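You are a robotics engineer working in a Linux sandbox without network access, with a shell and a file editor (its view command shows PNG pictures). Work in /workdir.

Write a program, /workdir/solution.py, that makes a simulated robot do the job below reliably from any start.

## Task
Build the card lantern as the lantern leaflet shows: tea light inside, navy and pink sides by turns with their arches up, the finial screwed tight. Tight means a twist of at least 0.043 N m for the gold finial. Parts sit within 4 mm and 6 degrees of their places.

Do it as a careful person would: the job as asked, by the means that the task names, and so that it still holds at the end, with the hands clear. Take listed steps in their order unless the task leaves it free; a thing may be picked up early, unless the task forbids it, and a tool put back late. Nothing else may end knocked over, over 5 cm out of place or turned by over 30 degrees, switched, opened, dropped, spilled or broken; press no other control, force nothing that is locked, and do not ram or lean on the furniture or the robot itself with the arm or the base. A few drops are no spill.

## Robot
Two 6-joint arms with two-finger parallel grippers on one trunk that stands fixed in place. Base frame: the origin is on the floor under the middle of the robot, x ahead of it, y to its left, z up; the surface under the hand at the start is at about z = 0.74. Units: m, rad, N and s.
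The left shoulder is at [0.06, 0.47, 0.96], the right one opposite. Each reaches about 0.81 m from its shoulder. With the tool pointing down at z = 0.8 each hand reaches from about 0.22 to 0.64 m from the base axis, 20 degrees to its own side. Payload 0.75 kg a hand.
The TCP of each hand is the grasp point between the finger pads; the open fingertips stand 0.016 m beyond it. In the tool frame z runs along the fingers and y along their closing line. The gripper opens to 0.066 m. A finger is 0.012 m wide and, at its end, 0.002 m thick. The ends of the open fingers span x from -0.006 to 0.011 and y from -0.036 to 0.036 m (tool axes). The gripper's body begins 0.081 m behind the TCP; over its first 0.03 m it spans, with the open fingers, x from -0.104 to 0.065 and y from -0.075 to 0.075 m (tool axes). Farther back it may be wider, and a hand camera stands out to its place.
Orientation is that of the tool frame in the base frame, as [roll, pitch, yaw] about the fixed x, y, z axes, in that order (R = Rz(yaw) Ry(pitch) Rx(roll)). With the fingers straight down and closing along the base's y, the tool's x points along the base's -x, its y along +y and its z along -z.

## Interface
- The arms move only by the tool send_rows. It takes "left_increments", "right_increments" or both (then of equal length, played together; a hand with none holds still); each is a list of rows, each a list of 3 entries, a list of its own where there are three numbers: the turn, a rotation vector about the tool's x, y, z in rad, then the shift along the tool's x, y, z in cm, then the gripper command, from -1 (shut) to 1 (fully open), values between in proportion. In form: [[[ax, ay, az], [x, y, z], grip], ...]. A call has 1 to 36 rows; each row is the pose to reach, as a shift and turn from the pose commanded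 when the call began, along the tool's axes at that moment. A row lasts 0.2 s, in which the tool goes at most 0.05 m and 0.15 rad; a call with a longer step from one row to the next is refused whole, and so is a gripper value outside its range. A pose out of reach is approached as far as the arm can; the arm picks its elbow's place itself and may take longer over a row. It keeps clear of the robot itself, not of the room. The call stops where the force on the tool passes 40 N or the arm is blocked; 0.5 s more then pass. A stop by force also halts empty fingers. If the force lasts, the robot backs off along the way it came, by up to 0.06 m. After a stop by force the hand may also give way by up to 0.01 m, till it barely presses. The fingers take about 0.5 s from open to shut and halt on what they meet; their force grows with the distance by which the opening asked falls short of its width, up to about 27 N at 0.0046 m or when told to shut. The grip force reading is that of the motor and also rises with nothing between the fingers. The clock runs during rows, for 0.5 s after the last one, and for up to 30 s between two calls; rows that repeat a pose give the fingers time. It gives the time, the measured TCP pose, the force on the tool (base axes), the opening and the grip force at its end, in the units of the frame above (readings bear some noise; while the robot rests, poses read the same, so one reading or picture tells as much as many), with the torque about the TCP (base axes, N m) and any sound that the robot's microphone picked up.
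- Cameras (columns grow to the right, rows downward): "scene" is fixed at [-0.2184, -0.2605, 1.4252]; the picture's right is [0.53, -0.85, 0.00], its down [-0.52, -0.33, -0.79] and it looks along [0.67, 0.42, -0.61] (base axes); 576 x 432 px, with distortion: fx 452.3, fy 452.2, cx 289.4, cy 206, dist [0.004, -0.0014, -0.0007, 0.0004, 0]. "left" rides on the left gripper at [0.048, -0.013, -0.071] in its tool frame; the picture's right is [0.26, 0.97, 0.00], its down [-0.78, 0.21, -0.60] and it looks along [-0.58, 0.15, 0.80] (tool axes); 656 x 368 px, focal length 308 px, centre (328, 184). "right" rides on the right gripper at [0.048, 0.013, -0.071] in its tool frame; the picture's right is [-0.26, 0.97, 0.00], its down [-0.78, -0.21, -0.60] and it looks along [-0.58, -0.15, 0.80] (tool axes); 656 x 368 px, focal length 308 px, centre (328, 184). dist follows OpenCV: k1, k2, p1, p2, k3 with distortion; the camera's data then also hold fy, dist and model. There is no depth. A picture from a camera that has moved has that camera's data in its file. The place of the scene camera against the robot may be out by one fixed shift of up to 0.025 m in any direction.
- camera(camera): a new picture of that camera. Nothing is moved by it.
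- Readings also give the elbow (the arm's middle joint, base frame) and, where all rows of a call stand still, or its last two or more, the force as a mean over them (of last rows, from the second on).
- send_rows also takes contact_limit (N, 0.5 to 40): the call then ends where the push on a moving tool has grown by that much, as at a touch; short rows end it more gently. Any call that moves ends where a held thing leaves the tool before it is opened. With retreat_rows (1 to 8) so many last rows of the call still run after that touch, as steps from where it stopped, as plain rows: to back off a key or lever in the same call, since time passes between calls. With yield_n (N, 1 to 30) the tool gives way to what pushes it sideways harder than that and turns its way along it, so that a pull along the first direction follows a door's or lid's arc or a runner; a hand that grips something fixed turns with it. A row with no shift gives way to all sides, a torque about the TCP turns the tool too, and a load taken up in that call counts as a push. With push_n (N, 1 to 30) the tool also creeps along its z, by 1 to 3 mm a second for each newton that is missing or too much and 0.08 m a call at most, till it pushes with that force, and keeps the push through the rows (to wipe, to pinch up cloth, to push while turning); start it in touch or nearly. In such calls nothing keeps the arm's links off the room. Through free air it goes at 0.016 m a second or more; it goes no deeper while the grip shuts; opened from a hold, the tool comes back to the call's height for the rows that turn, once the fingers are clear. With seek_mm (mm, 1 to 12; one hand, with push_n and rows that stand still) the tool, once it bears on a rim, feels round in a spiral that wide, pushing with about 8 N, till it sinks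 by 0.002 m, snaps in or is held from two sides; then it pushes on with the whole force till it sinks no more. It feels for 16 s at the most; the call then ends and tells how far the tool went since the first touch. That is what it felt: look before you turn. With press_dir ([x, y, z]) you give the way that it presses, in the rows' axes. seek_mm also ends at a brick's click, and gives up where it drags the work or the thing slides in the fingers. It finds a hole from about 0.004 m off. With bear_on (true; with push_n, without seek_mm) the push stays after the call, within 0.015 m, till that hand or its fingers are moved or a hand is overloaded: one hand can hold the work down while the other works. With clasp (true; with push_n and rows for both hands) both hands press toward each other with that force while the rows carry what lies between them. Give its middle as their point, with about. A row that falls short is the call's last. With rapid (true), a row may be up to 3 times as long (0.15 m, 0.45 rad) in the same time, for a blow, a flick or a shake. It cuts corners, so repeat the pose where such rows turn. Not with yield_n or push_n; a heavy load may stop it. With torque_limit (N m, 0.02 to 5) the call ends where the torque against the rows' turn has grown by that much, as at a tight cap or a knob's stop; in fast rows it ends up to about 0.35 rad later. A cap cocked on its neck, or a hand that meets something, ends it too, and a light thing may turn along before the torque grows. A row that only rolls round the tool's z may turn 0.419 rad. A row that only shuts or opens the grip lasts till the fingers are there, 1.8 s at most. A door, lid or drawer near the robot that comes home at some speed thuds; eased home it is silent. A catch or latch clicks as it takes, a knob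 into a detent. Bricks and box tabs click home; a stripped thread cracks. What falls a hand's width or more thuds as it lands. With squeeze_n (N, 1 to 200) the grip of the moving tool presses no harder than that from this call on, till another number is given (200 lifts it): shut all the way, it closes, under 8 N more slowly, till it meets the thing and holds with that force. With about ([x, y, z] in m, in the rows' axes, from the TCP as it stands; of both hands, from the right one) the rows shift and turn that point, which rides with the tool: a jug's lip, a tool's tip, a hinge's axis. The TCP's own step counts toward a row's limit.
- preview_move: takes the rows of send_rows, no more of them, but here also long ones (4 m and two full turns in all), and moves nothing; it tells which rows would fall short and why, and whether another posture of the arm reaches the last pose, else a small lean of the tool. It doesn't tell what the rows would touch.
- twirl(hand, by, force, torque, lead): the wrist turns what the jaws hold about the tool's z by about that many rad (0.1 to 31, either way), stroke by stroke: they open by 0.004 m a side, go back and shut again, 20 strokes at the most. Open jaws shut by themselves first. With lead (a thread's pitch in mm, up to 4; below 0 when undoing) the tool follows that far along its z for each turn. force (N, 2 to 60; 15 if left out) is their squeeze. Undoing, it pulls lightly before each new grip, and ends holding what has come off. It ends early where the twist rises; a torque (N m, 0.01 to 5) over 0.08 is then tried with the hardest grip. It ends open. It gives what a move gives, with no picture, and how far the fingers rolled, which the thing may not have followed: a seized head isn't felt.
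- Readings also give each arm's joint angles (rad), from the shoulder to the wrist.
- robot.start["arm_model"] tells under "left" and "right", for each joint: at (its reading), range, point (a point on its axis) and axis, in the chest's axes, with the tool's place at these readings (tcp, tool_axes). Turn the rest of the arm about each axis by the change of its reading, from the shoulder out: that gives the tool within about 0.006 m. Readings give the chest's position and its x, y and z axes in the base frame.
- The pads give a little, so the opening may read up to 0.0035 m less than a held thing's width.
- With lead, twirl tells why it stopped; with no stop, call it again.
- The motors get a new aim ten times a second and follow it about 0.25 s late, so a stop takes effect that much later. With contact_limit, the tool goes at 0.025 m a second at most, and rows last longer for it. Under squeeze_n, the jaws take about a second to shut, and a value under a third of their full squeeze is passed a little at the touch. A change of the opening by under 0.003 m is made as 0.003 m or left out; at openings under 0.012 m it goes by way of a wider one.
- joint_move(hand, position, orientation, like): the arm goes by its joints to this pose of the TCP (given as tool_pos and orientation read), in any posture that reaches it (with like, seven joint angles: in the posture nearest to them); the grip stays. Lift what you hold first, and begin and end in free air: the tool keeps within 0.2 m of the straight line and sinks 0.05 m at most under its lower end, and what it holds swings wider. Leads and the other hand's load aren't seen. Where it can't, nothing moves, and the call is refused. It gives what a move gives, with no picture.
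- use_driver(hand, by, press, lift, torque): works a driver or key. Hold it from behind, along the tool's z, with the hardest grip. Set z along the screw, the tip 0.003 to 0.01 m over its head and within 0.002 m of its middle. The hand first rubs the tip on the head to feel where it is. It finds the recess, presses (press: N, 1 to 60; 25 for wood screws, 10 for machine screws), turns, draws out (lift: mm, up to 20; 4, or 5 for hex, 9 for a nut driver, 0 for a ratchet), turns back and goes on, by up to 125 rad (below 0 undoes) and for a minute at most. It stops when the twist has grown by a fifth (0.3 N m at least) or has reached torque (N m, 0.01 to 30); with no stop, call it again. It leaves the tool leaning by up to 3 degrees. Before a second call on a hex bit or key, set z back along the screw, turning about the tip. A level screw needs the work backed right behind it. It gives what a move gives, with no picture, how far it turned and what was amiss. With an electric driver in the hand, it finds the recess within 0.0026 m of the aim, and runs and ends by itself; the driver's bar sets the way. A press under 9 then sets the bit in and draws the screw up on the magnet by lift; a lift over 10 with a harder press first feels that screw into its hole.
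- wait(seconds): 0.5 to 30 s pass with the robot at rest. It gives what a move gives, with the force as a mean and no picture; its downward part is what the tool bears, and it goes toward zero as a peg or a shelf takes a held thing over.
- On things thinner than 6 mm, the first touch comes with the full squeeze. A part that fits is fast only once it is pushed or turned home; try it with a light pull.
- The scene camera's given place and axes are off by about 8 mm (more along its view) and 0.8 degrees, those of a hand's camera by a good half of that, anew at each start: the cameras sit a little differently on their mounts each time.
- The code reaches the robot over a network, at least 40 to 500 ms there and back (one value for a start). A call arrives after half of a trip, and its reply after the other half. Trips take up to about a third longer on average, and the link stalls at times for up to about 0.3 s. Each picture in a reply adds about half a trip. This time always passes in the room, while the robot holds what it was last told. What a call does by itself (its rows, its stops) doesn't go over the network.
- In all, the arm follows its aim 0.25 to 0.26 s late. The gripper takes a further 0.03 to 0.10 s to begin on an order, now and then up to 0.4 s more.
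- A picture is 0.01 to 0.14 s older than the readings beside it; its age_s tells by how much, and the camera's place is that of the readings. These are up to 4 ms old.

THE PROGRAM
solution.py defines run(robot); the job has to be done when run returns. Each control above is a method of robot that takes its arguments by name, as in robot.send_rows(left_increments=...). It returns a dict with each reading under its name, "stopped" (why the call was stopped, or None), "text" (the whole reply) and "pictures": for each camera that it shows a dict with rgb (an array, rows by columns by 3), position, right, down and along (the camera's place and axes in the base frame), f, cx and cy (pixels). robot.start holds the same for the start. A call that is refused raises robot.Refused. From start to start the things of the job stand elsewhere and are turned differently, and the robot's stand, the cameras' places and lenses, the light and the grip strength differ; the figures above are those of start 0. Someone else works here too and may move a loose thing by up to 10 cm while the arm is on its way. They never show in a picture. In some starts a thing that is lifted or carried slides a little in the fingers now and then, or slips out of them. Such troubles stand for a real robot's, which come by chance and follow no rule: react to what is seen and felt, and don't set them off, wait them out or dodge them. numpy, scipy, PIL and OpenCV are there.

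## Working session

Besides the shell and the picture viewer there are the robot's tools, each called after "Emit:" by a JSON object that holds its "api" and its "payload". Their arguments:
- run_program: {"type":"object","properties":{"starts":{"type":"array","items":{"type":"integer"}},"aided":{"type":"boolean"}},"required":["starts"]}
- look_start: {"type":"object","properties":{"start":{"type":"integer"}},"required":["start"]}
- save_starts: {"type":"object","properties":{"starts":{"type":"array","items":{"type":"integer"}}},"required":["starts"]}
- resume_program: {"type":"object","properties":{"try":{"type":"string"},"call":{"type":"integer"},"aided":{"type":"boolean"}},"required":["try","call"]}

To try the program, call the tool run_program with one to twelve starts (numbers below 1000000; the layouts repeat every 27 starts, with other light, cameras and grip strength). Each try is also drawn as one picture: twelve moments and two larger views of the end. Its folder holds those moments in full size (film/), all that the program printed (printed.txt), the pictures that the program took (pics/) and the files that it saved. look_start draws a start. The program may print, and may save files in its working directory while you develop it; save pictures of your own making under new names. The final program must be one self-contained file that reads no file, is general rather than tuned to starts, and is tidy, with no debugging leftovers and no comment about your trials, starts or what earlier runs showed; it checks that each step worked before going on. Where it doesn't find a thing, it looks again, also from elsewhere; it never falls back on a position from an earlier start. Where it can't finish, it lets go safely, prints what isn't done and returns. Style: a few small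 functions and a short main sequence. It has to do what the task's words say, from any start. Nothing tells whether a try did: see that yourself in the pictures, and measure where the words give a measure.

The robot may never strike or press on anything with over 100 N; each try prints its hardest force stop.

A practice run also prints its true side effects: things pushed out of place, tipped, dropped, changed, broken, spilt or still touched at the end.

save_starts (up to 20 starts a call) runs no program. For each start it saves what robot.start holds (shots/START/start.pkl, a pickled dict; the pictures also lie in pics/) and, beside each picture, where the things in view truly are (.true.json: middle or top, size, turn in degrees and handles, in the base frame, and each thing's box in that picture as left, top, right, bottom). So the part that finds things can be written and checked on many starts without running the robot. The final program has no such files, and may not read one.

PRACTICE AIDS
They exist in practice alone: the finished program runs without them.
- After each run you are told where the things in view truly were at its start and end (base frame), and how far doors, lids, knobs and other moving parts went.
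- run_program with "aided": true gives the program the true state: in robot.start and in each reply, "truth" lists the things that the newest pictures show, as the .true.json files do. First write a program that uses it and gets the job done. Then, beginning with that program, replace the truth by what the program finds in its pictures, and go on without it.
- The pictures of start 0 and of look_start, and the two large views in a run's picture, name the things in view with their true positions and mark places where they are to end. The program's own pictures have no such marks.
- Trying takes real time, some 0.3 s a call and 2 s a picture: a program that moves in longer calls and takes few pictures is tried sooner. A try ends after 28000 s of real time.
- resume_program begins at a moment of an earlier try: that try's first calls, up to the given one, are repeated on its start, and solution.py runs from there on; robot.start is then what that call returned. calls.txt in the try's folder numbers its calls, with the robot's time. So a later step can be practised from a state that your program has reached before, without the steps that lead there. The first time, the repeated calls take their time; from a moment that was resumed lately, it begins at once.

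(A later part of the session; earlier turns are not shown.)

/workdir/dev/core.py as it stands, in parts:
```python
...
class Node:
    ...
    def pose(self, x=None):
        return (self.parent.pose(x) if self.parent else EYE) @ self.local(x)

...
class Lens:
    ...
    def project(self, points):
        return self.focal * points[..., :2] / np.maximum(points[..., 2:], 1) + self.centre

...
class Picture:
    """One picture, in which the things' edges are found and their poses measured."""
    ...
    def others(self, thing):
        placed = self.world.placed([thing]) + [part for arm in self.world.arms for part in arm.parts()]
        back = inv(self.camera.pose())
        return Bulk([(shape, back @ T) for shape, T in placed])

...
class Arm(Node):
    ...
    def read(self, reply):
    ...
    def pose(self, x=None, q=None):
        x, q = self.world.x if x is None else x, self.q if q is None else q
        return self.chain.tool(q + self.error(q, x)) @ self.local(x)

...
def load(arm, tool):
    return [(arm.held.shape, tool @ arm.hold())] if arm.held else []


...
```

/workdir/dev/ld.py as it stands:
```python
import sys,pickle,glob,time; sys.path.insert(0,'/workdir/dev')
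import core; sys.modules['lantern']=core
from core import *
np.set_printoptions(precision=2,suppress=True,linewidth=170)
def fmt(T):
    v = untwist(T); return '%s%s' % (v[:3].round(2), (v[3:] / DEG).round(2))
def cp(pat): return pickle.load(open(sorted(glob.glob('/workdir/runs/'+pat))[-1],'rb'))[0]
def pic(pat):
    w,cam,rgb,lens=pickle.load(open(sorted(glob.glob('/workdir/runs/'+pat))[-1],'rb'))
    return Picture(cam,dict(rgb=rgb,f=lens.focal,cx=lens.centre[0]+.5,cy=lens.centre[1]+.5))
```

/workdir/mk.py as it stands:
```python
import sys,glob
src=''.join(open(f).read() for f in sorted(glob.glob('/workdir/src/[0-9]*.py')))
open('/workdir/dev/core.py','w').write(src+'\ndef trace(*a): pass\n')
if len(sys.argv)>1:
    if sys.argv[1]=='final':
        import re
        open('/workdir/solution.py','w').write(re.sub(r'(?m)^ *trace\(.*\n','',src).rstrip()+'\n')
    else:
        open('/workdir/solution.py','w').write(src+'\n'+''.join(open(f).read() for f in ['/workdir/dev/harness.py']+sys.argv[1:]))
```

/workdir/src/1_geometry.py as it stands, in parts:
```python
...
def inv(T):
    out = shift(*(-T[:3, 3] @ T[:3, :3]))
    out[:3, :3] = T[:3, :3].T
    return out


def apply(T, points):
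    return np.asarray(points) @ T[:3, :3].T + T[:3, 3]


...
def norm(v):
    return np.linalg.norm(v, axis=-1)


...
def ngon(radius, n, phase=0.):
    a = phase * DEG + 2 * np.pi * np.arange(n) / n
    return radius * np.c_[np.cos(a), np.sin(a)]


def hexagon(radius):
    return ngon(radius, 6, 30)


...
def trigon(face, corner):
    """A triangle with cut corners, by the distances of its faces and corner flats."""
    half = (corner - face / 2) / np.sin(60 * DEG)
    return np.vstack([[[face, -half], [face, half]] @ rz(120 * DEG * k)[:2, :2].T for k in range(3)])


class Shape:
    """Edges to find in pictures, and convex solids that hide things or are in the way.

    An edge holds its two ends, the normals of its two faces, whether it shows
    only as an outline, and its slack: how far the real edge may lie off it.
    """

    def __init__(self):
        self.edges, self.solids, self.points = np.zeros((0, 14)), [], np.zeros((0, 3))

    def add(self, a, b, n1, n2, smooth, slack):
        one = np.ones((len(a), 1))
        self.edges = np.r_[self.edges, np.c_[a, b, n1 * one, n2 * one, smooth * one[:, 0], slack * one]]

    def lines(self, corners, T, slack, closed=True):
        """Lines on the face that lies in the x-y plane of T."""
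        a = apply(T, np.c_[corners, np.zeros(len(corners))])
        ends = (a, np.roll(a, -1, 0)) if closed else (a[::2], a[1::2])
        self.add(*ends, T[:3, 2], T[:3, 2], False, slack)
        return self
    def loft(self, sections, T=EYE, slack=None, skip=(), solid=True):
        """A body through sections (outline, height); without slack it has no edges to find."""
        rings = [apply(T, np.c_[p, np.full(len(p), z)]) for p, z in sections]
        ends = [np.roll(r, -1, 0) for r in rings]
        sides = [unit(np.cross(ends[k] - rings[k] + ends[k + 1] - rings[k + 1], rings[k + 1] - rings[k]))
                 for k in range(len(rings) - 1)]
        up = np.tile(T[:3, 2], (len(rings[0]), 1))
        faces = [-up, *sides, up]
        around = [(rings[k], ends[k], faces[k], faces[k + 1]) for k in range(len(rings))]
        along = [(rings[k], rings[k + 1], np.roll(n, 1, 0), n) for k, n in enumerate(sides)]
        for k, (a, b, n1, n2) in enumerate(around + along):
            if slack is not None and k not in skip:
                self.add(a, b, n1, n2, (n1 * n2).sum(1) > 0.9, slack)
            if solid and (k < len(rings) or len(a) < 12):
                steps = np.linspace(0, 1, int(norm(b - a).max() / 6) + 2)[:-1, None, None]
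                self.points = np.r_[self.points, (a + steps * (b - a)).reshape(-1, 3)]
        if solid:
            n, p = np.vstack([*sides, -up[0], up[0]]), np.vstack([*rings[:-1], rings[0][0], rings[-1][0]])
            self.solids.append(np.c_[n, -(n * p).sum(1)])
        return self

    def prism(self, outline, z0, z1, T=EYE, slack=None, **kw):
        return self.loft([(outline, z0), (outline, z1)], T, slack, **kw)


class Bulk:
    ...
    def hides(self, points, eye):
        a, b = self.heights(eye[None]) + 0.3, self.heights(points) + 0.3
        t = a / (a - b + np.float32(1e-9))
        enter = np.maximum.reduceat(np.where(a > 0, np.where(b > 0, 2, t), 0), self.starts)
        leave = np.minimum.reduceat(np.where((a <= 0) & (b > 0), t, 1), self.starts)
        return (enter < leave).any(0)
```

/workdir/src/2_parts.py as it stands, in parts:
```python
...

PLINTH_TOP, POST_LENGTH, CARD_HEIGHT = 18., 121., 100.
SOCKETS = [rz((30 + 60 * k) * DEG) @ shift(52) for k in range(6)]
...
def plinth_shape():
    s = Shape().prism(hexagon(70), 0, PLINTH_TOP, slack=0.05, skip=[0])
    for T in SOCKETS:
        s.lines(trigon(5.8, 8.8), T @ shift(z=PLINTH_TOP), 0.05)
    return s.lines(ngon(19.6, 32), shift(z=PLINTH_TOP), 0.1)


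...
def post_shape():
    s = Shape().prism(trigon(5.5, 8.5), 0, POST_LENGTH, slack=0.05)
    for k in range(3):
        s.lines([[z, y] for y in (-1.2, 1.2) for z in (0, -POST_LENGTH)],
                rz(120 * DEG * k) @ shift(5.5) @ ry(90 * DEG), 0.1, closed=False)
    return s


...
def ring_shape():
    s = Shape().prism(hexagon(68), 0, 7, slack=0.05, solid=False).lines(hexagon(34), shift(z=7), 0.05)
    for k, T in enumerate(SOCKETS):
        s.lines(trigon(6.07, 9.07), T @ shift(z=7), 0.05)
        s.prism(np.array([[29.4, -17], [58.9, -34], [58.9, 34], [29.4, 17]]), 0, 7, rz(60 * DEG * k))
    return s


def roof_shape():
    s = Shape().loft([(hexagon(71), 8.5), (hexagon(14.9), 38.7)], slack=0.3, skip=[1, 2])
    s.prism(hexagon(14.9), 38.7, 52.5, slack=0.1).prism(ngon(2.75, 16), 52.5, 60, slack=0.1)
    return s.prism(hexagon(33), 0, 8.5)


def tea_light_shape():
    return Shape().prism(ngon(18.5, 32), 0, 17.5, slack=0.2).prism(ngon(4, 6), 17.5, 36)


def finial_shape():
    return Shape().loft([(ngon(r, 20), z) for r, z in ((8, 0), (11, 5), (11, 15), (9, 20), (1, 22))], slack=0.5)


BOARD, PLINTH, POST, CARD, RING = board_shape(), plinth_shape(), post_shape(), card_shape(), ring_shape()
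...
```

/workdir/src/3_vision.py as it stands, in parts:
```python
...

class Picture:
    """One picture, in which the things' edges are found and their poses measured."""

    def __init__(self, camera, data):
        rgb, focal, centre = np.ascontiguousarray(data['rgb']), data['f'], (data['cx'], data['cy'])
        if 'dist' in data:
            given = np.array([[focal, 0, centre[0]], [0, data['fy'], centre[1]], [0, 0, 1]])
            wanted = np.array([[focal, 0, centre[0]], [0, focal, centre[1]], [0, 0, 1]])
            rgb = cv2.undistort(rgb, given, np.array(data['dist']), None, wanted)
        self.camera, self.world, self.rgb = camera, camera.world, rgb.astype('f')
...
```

View /workdir/dev/a.png

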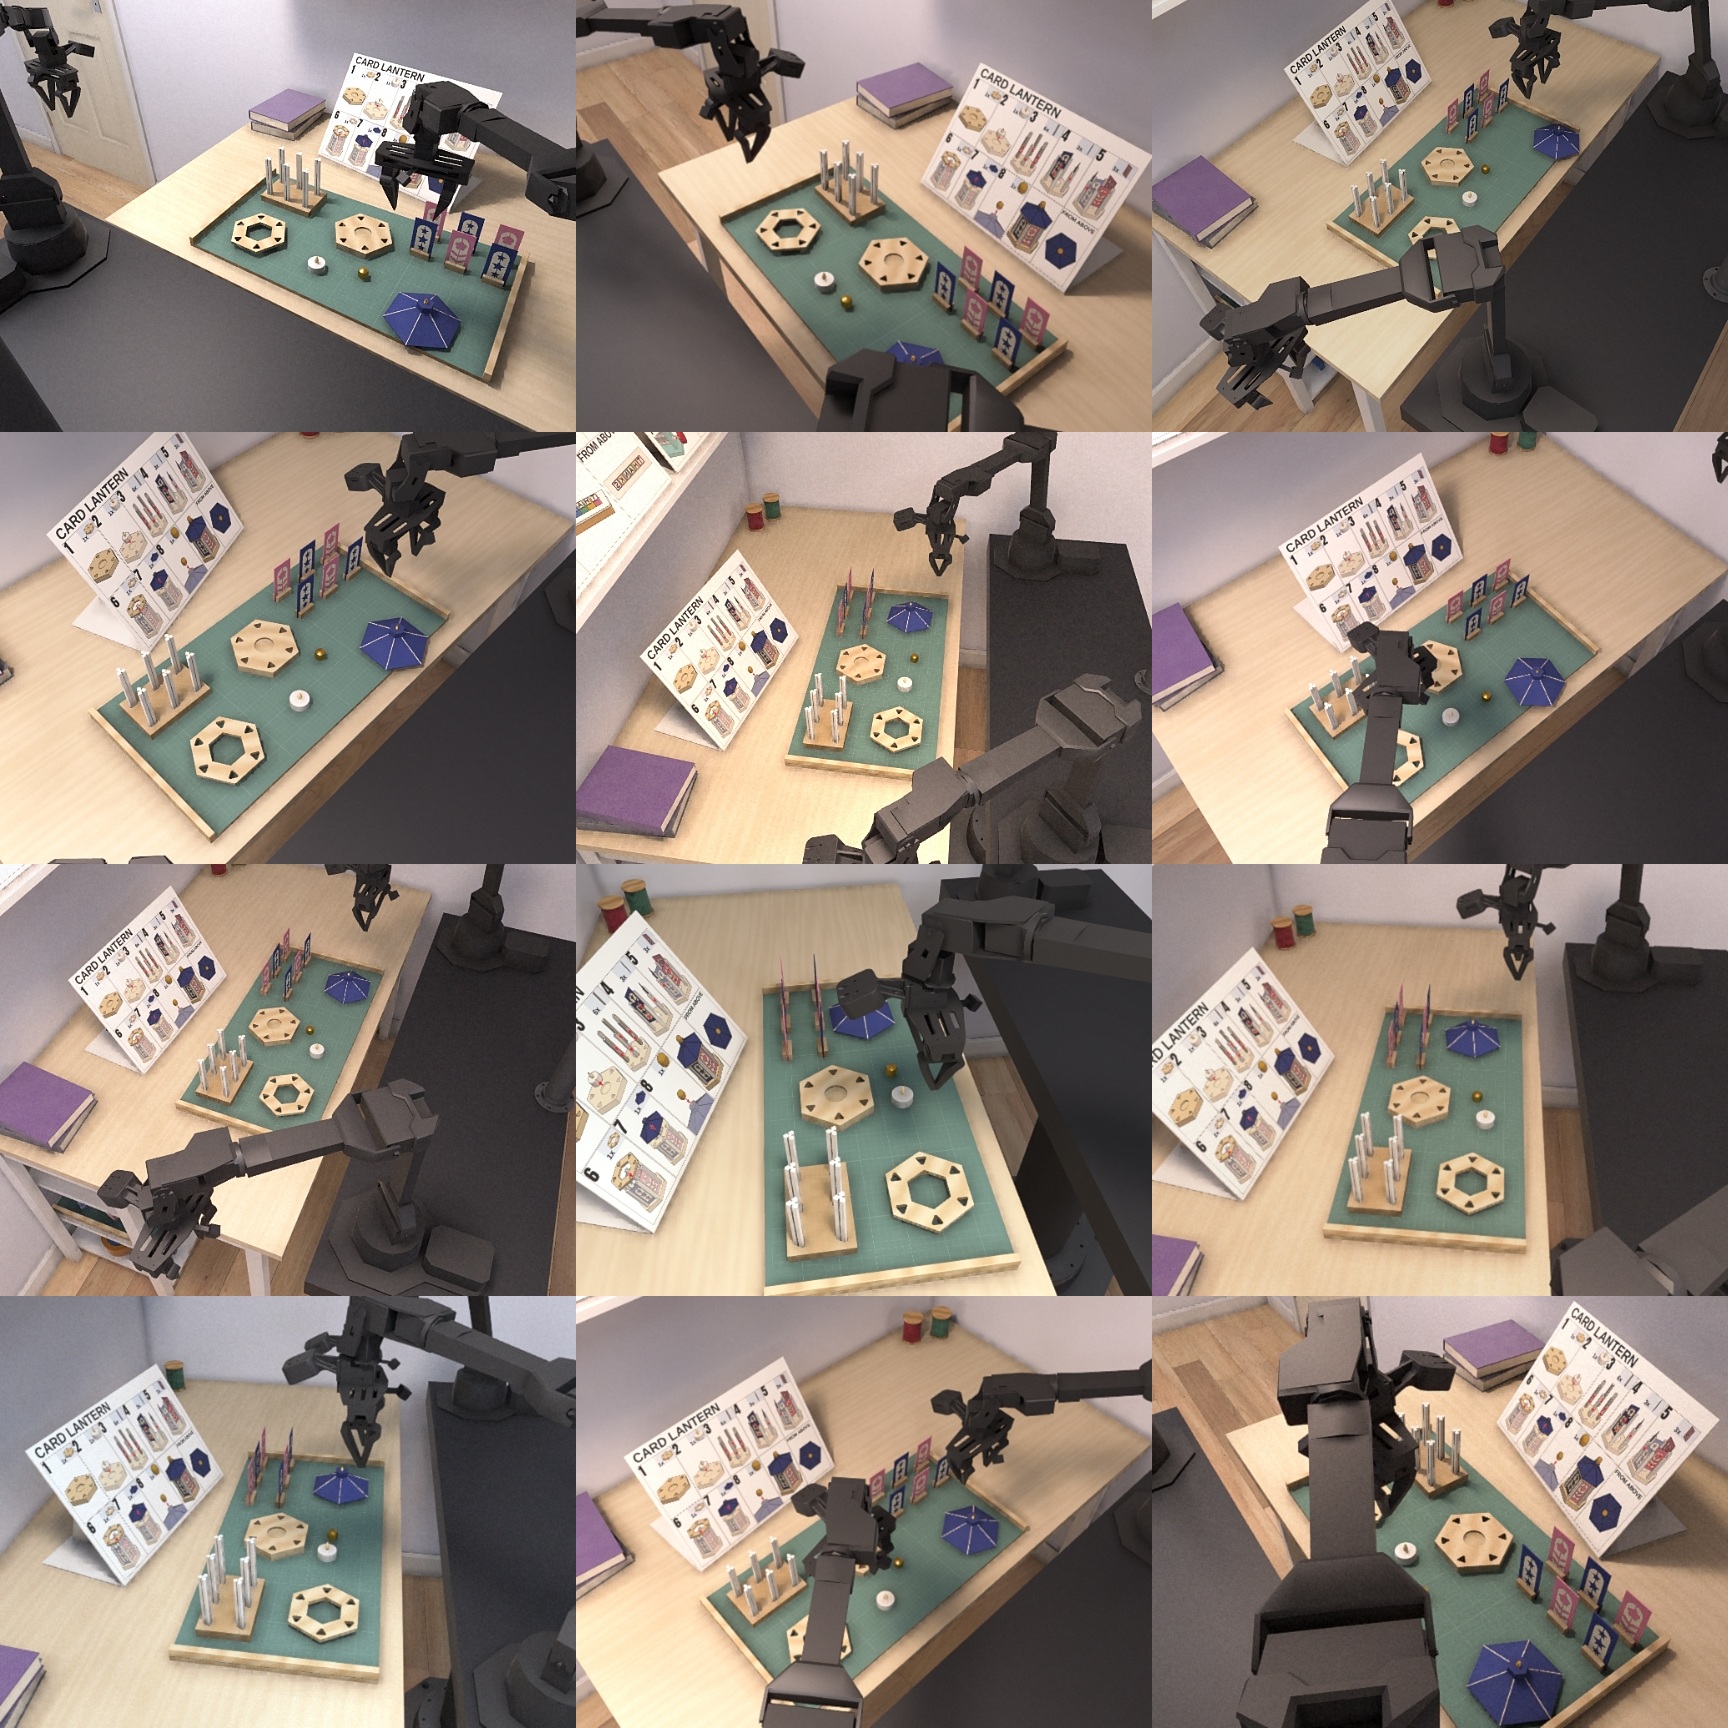

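View /workdir/dev/b.png

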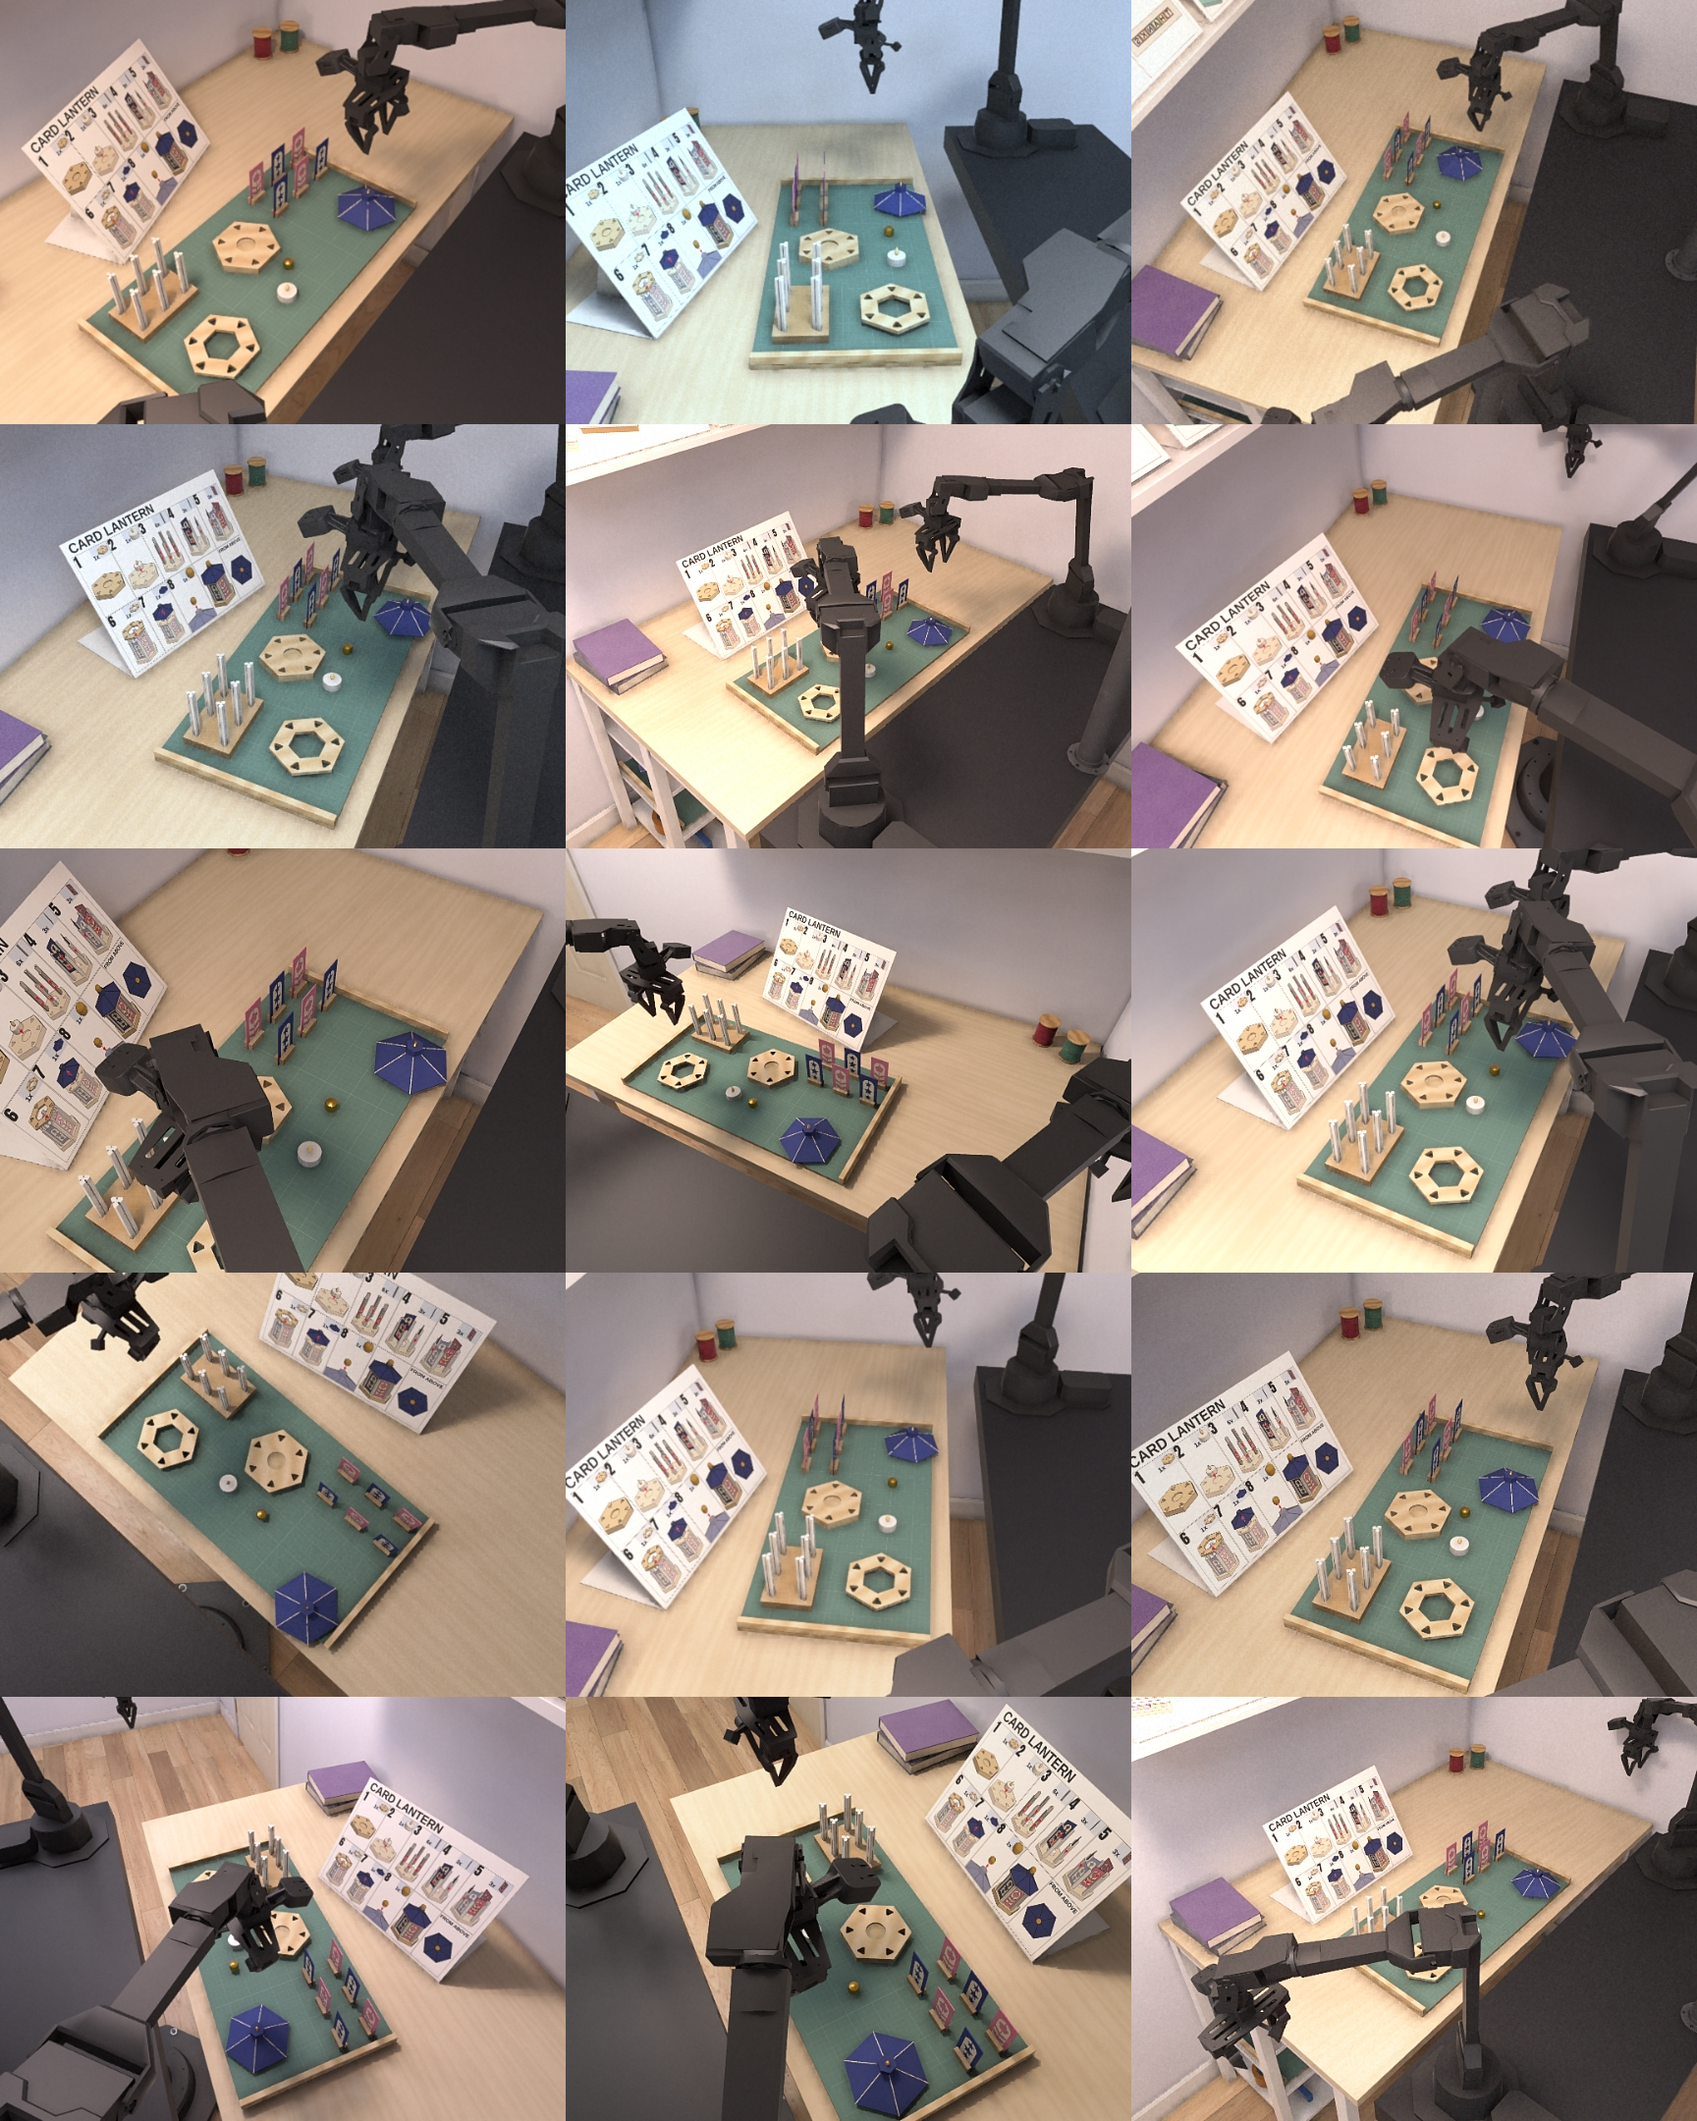

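View /workdir/runs/033_start0/v0395.jpg

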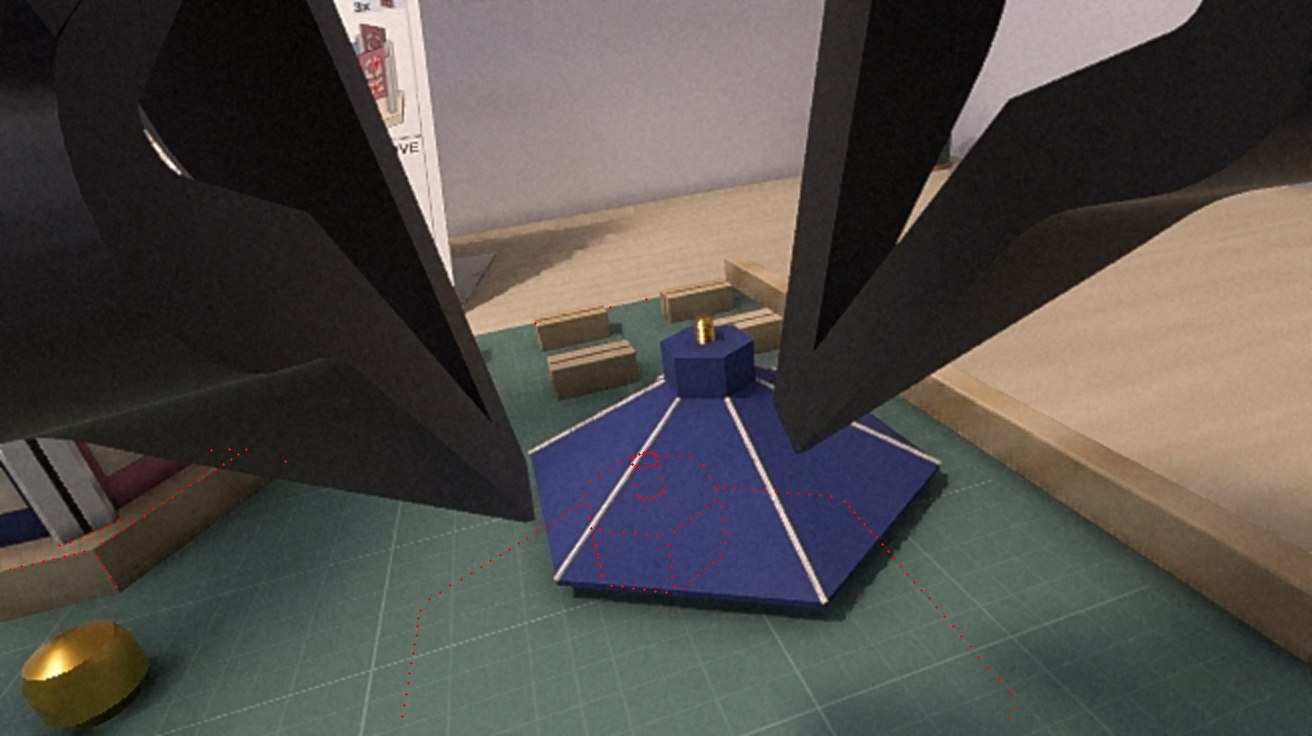

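```bash
cd /workdir && python mk.py && cat > dev/c1.py <<'E'
from ld import *
import json
def chroma(rgb):
    l=np.log(cv2.GaussianBlur(rgb.astype('f'),(0,0),.8)+6)
    return np.dstack([l[...,0]-l[...,1],l[...,2]-l[...,1],l[...,1]])
rows={}
for k in range(27):
    st=pickle.load(open(f'/workdir/shots/{k}/start.pkl','rb'))
    for cam in('scene','left','right'):
        rgb=st['pictures'][cam]['rgb']; c=chroma(rgb)
        g=(c[...,0]<-0.1)&(c[...,1]<0.08)&(c[...,2]>np.log(45))&(c[...,0]+c[...,1]<-0.2)
        if g.sum()<2000: continue
        m=np.median(c[g],0); rows.setdefault('mat',[]).append(m); rows.setdefault('matsd',[]).append(c[g].std(0))
        for t in json.load(open(f'/workdir/shots/{k}/pics/000_{cam}.true.json'))['things']:
            l,tp,r,b=t['box']; 
            if min(l,tp)<2 or r>rgb.shape[1]-3 or b>rgb.shape[0]-3: continue
            w,h=r-l,b-tp
            if 'ring' in t['name']: p=c[tp:b,l:r].reshape(-1,3); p=p[p[:,0]>0]
            elif 'side' in t['name']: p=c[tp:b,l:r].reshape(-1,3); p=p[(p[:,1]>0.3) if 'navy' in t['name'] else (p[:,0]>.25)&(p[:,1]>-.05)]
            else: p=c[tp+h//4:b-h//4+1,l+w//4:r-w//4+1].reshape(-1,3)
            if len(p)>5: rows.setdefault(t['name'],[]).append(np.median(p,0)-m); rows.setdefault(t['name']+' abs',[]).append(np.median(p,0))
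for n,v in rows.items():
    v=np.array(v); print('%-24s %3d'%(n,len(v)),*[np.percentile(v[:,i],[3,15,50,85,97]) for i in range(3)])
E
cd dev && python c1.py
```

```text
Traceback (most recent call last):
  File "/workdir/dev/c1.py", line 15, in <module>
    l,tp,r,b=t['box'];
             ~^^^^^^^
KeyError: 'box'
```

```bash
cd /workdir/dev && sed -i "s/l,tp,r,b=t\['box'\]; /l,tp,r,b=t.get('box',[0,0,0,0])/" c1.py && python c1.py
```

```text
mat                       59 [-0.22 -0.18 -0.15 -0.13 -0.11] [-0.14 -0.13 -0.1  -0.08 -0.04] [4.73 4.79 4.9  4.95 4.99]
matsd                     59 [0.01 0.01 0.02 0.02 0.03] [0.01 0.01 0.01 0.02 0.02] [0.1  0.12 0.14 0.17 0.19]
grooved post             243 [0.21 0.23 0.24 0.26 0.29] [-0.03 -0.    0.02  0.03  0.04] [-0.09  0.1   0.2   0.29  0.37]
grooved post abs         243 [0.01 0.06 0.09 0.12 0.14] [-0.14 -0.11 -0.08 -0.05 -0.02] [4.78 4.91 5.1  5.21 5.3 ]
navy star side           107 [0.06 0.08 0.12 0.18 0.24] [0.41 0.46 0.55 0.62 0.64] [-1.18 -1.15 -1.08 -0.98 -0.9 ]
navy star side abs       107 [-0.1  -0.07 -0.03  0.04  0.11] [0.34 0.36 0.45 0.52 0.55] [3.63 3.72 3.8  3.89 3.99]
pink flower side         136 [0.47 0.49 0.57 0.65 0.68] [0.09 0.11 0.15 0.2  0.23] [-0.51 -0.47 -0.37 -0.28 -0.23]
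pink flower side abs     136 [0.3  0.34 0.42 0.51 0.55] [-0.02 -0.    0.05  0.11  0.14] [4.32 4.42 4.51 4.62 4.71]
battery tea light         42 [0.19 0.2  0.21 0.23 0.24] [0.04 0.04 0.05 0.07 0.08] [-0.27  0.28  0.5   0.57  0.62]
battery tea light abs     42 [-0.01  0.03  0.07  0.09  0.12] [-0.08 -0.07 -0.05 -0.02  0.01] [4.65 5.14 5.4  5.48 5.5 ]
crown ring                29 [0.22 0.25 0.27 0.29 0.31] [-0.13 -0.12 -0.11 -0.06  0.06] [-0.54  0.25  0.4   0.48  0.52]
crown ring abs            29 [0.06 0.09 0.12 0.14 0.15] [-0.25 -0.23 -0.2  -0.13 -0.05] [4.42 5.03 5.32 5.4  5.41]
lantern roof              35 [0.12 0.12 0.13 0.13 0.14] [0.58 0.6  0.61 0.62 0.63] [-0.74 -0.65 -0.59 -0.52 -0.49]
lantern roof abs          35 [-0.11 -0.05 -0.02  0.    0.02] [0.47 0.48 0.5  0.55 0.57] [4.08 4.2  4.32 4.37 4.45]
gold finial               44 [0.28 0.31 0.37 0.43 0.45] [-0.82 -0.79 -0.72 -0.63 -0.51] [-0.56 -0.46 -0.29 -0.13 -0.08]
gold finial abs           44 [0.07 0.16 0.21 0.28 0.32] [-0.93 -0.9  -0.82 -0.71 -0.63] [4.32 4.45 4.6  4.76 4.85]
```

```bash
cd /workdir && python -c "
import cv2,numpy as np,glob
fs=sorted(glob.glob('runs/033_start0/film/*'))
ims=[cv2.imread(f) for f in fs[-4:]]; print(ims[0].shape)
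cv2.imwrite('dev/a.png',np.vstack([np.hstack(ims[i:i+2]) for i in range(0,4,2)]))
"; grep -n "" runs/033_start0/printed.txt | grep -v "fit" | head -30
```

```text
(400, 640, 3)
1:[370 889s] restored /workdir/runs/032_start0/cp_card_889.20.pkl 0.006
2:[370 889s] PLAN 0.6 ring left [44. -6. 14.] az 30 tilt 20 -> left [44. -6. 14.] az -90 tilt 20
6:[375 900s] grab ring 28.6
7:[378 913s] station right [ 0.66  0.24  1.67  0.25  0.95 -0.63] 2.9066798528335664
17:[380 917s] eye [-0.36 -0.51 30.06  0.07  0.37  0.32] [-0.51 -0.09  0.01  0.27 -0.21  0.32 -0.32 -0.78  0.09 -0.31 -0.47 -0.17]
27:[382 919s] hover [ 1.25  1.46 12.54  0.14 -0.17  0.1 ] [-0.3   0.28  0.28  0.82  0.15  0.73  0.28 -0.16  0.05 -0.02 -0.16  0.2 ] [0.89 0.03 0.24][-0.45 -0.02  0.14] [1.48 0.03 0.04][-0.   0.  -1.5]
28:[382 919s] CHECKPOINT ringhover wall 588 cpu 5 {'send_rows': 30, 'camera': 2}
29:[383 920s] near [ 1.66 -0.21  7.02 -0.1  -0.2  -0.17]
30:[384 922s] near [-0.45 -0.17 11.5  -0.17  0.02 -0.16]
38:[386 924s] touch [ 0.26 -0.89  2.46 -0.33 -0.29 -0.02] [-0.23  0.22  0.07 -0.09 -0.14 -0.13 -0.    0.    0.41 -0.09  0.    0.  ] [ 0.77 -0.09  0.37][-0.38 -0.06  0.09] [1.01 0.14 0.04][-0.    0.   -1.41]
39:[387 926s]  feed [-0.22 -0.36 -0.52  0.   -0.02 -0.19]
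48:[388 926s] fed [-0.2  -0.38 -0.28  0.03  0.07 -0.32] [-0.46  0.52 -0.17  0.21 -0.11 -0.17 -0.    0.    0.12 -0.33  0.    0.  ] [0.68 0.19 0.26][-0.46 -0.08  0.12] [1.45 0.06 0.04][-0.    0.   -1.28]
58:[392 930s] free [-0.44  0.57  0.08  0.09  0.06 -0.12]
59:[392 930s] CHECKPOINT ring wall 614 cpu 6 {'send_rows': 53, 'camera': 4}
60:[392 930s] PLAN 0.7 roof right [-0. -6. 56.] az -3 tilt 30 -> right [-0. -6. 56.] az 30 tilt 30
63:Traceback (most recent call last):
64:  File "<frozen runpy>", line 203, in _run_module_as_main
65:  File "<frozen runpy>", line 88, in _run_code
68:  File "solution.py", line 1279, in run
69:    arm,goal=fetch(w,[w.roof],shift(z=116.5),BY_THE_BOSS); set_roof(arm,goal)
70:             ~~~~~^^^^^^^^^^^^^^^^^^^^^^^^^^^^^^^^^^^^^^^
71:  File "solution.py", line 977, in fetch
72:    pick(arm, thing, G, way)
73:    ~~~~^^^^^^^^^^^^^^^^^^^^
74:  File "solution.py", line 938, in pick
75:    raise Trouble(f'the {thing.name} is not where it was')
76:lantern.Trouble: the roof is not where it was
```

View /workdir/dev/a.png

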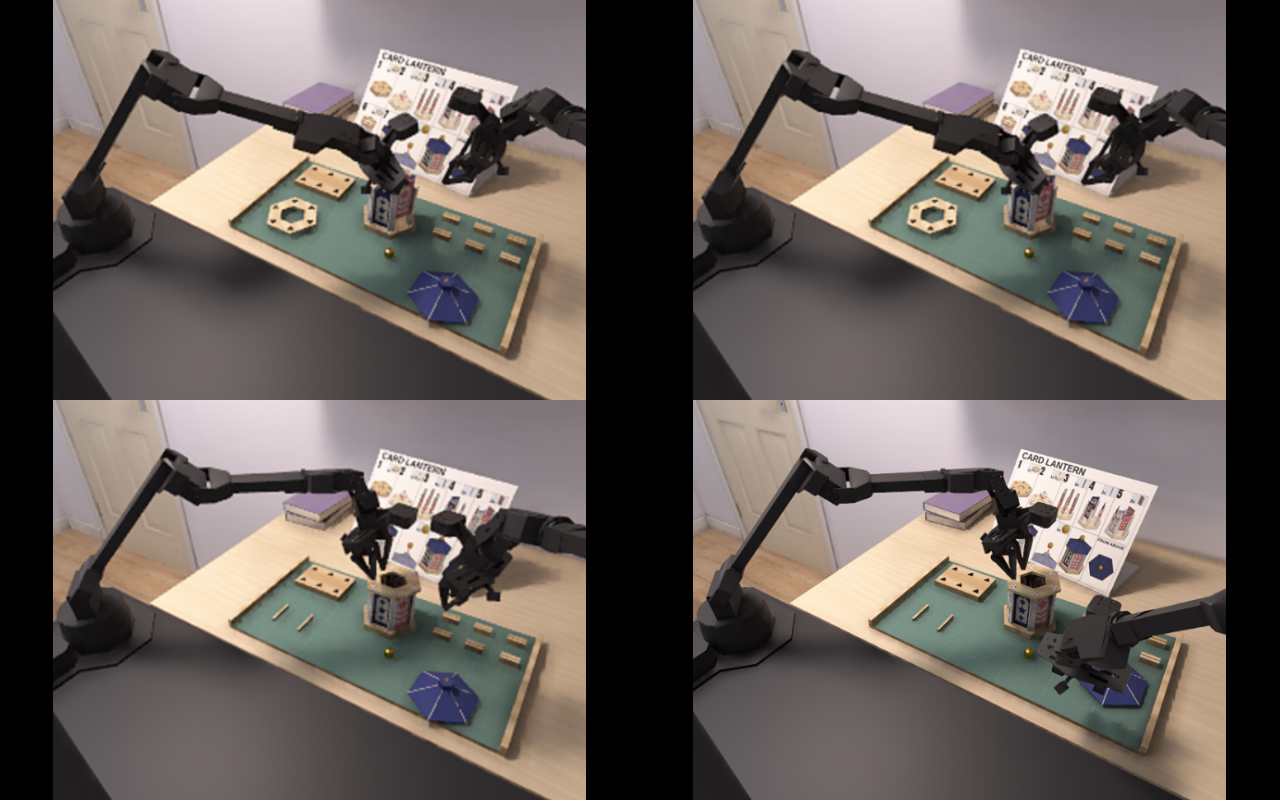

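```bash
cd /workdir && python - <<'E'
import re
p='src/1_geometry.py'; s=open(p).read()
s=s.replace('''    """Edges to find in pictures, and convex solids that hide things or are in the way.

    An edge holds its two ends, the normals of its two faces, whether it shows
    only as an outline, and its slack: how far the real edge may lie off it.
    """

    def __init__(self):
        self.edges, self.solids, self.points = np.zeros((0, 14)), [], np.zeros((0, 3))
''','''    """Edges to find in pictures, and convex solids that hide things or are in the way.

    An edge holds its two ends, the normals of its two faces, whether it shows
    only as an outline, and its slack: how far the real edge may lie off it.
    The solids have points on their edges and core points, which show the colour.
    """

    def __init__(self, colour=None):
        self.colour, self.edges, self.solids = colour, np.zeros((0, 14)), []
        self.points, self.core = np.zeros((0, 3)), np.zeros((0, 3))
''')
s=s.replace('''            self.solids.append(np.c_[n, -(n * p).sum(1)])
''','''            self.solids.append(np.c_[n, -(n * p).sum(1)])
            corners = np.vstack(rings)
            self.core = np.r_[self.core, 0.6 * corners + 0.4 * corners.mean(0)]
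''')
open(p,'w').write(s)
E
python mk.py; cat > dev/c2.py <<'E'
from ld import *
def chroma(rgb):
    l=np.log(cv2.GaussianBlur(rgb.astype('f'),(0,0),.8)+6)
    return np.dstack([l[...,0]-l[...,1],l[...,2]-l[...,1],l[...,1]])
rows={}
fs=[f for r in('023','024','026','028','032','033','018','019','020','021') for f in sorted(glob.glob(f'/workdir/runs/{r}*/v*.pkl'))]
print(len(fs))
for f in fs:
  try: w,cam,rgb,lens=pickle.load(open(f,'rb'))
  except Exception as e: continue
  if not hasattr(w.arms[0],'pads'): continue
  for th in w.things: th.shape = globals()[{'tea': 'TEA_LIGHT'}.get(th.name, th.name.rstrip('012345').upper())]
  p=Picture(cam,dict(rgb=rgb,f=lens.focal,cx=lens.centre[0]+.5,cy=lens.centre[1]+.5))
  c=chroma(rgb)
  g=(c[...,0]<-0.08)&(c[...,1]<0.08)&(c[...,2]>np.log(45))&(c[...,0]+c[...,1]<-0.16)
  if g.sum()<2000: continue
  m=np.median(c[g],0); rows.setdefault('mat '+cam.parent.side,[]).append(m)
  back=inv(cam.pose())
  for t in w.things[1:]:
    pts=apply(back@t.pose(),t.shape.core); px=p.lens.project(pts)
    ok=(pts[:,2]>20)&(px>2).all(1)&(px<p.lens.size-3).all(1)
    ok[ok]=~p.others(t).hides(pts[ok],np.zeros(3))
    if ok.mean()>.5:
        n=t.name.rstrip('012345')+(str(int(t.name[-1])%2) if 'card' in t.name else '')
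        rows.setdefault(n,[]).extend(c[px[ok,1].round().astype(int),px[ok,0].round().astype(int)]-m)
for n,v in sorted(rows.items()):
    v=np.array(v); print('%-10s %5d'%(n,len(v)),*[np.percentile(v[:,i],[5,20,50,80,95]) for i in range(3)])
E
cd dev; python c2.py
```

```text
142
card0        769 [0.15 0.2  0.25 0.29 0.37] [-0.09 -0.03  0.08  0.39  0.6 ] [-1.47 -1.06 -0.55 -0.18  0.09]
card1        652 [0.25 0.3  0.41 0.63 0.69] [-0.09 -0.03  0.03  0.17  0.23] [-1.09 -0.72 -0.39 -0.13  0.26]
finial      5502 [0.25 0.31 0.41 0.48 0.5 ] [-0.95 -0.9  -0.82 -0.7  -0.09] [-0.66 -0.54 -0.38 -0.15  0.23]
mat left      95 [-0.16 -0.15 -0.15 -0.15 -0.14] [-0.1  -0.09 -0.09 -0.09 -0.09] [4.71 4.83 4.9  4.96 5.01]
mat right     42 [-0.17 -0.16 -0.16 -0.16 -0.15] [-0.09 -0.09 -0.08 -0.08 -0.08] [4.61 4.68 4.77 4.89 4.98]
plinth       193 [0.31 0.33 0.34 0.36 0.39] [-0.21 -0.17 -0.14 -0.12 -0.11] [-0.45 -0.19  0.12  0.42  0.49]
post        3091 [0.21 0.23 0.25 0.28 0.32] [-0.06 -0.    0.03  0.05  0.07] [-0.93 -0.38 -0.1   0.15  0.3 ]
ring        1051 [0.22 0.27 0.31 0.34 0.37] [-0.21 -0.16 -0.12 -0.09 -0.01] [-1.09 -0.26  0.35  0.47  0.6 ]
roof         956 [0.09 0.11 0.25 0.42 0.5 ] [-0.8  -0.28 -0.01  0.63  0.66] [-1.2  -0.89 -0.43 -0.06  0.12]
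tea         2288 [0.19 0.22 0.25 0.32 0.35] [-0.24 -0.16  0.03  0.06  0.08] [-0.36 -0.07  0.16  0.46  0.66]
```

```bash
cd /workdir && python - <<'E'
p='src/1_geometry.py'; s=open(p).read()
s=s.replace('''            if solid and (k < len(rings) or len(a) < 12):
                steps = np.linspace(0, 1, int(norm(b - a).max() / 6) + 2)[:-1, None, None]
                self.points = np.r_[self.points, (a + steps * (b - a)).reshape(-1, 3)]
''','''            if solid and (k < len(rings) or len(a) < 12):
                steps = np.linspace(0, 1, int(norm(b - a).max() / 6) + 2)[:-1, None, None]
                points = (a + steps * (b - a)).reshape(-1, 3)
                self.points = np.r_[self.points, points]
                self.core = np.r_[self.core, 0.75 * points[::3] + 0.25 * np.vstack(rings).mean(0)]
''')
s=s.replace('''            corners = np.vstack(rings)
            self.core = np.r_[self.core, 0.6 * corners + 0.4 * corners.mean(0)]
''','')
open(p,'w').write(s)
p='src/2_parts.py'; s=open(p).read()
s=s.replace('''PLINTH_TOP, POST''','''GREEN, WOOD, WHITE, NAVY, PINK, GOLD, BLACK = range(7)
PALETTE = np.array([[0, 0, 0], [.32, -.14, .2], [.23, .05, .2], [.13, .55, -.7], [.6, .16, -.4], [.4, -.6, -.35],
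                    [.2, .08, -1.2]])
PLINTH_TOP, POST''',1)
s=s.replace("s = Shape().prism(hexagon(70)","s = Shape(WOOD).prism(hexagon(70)").replace("s = Shape().prism(trigon(5.5","s = Shape(WHITE).prism(trigon(5.5")
s=s.replace("s = Shape().prism(hexagon(68)","s = Shape(WOOD).prism(hexagon(68)").replace("s = Shape().loft([(hexagon(71)","s = Shape(NAVY).loft([(hexagon(71)")
s=s.replace("return Shape().prism(ngon(18.5","return Shape(WHITE).prism(ngon(18.5").replace("return Shape().loft([(ngon(r, 20)","return Shape(GOLD).loft([(ngon(r, 20)")
open(p,'w').write(s)
p='src/3_vision.py'; s=open(p).read()
s=s.replace('''class Picture:
''','''def colours(rgb):
    """Names the colour of each pixel; the palette holds log(r / g), log(b / g) and log(g) against the mat's."""
    r, g, b = np.log(cv2.GaussianBlur(rgb, (0, 0), 0.8) + 6).transpose(2, 0, 1)
    tint, mat = np.dstack([r - g, b - g, g]), (2 * g - r - b > 0.15) & (r - b < 0.2) & (g > 4)
    tint -= np.median(tint[mat], 0) if mat.sum() > 2000 else (-0.15, -0.1, 4.9)
    return norm((tint[:, :, None] - PALETTE) * [1, 1, 0.2]).argmin(2)


class Picture:
''')
open(p,'w').write(s)
E
python mk.py; cat > dev/c3.py <<'E'
from ld import *
C=np.array([[60,140,60],[120,180,220],[255,255,255],[200,40,40],[180,100,255],[0,200,255],[0,0,0]],'uint8')
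ims=[]
for k,cam in((0,'scene'),(13,'scene'),(12,'scene'),(25,'scene'),(15,'scene'),(9,'scene')):
    rgb=pickle.load(open(f'/workdir/shots/{k}/start.pkl','rb'))['pictures'][cam]['rgb']; ims.append(np.pad(C[colours(rgb.astype('f'))][32:400],((0,0),(0,80),(0,0))))
for f in['033*/v0395','033*/v0380','023*/v0009','023*/v0017','024*/v0023','028*/v0186']:
    g=sorted(glob.glob(f'/workdir/runs/{f[:-1]}*.pkl'))
    rgb=pickle.load(open(g[0],'rb'))[2] if g else 0*rgb; ims.append(C[colours(rgb.astype('f'))][::-1,::-1])
cv2.imwrite('a.png',np.vstack([np.hstack(ims[i:i+3]) for i in range(0,12,3)]))
E
cd dev; python c3.py
```

```text
(no output)
```

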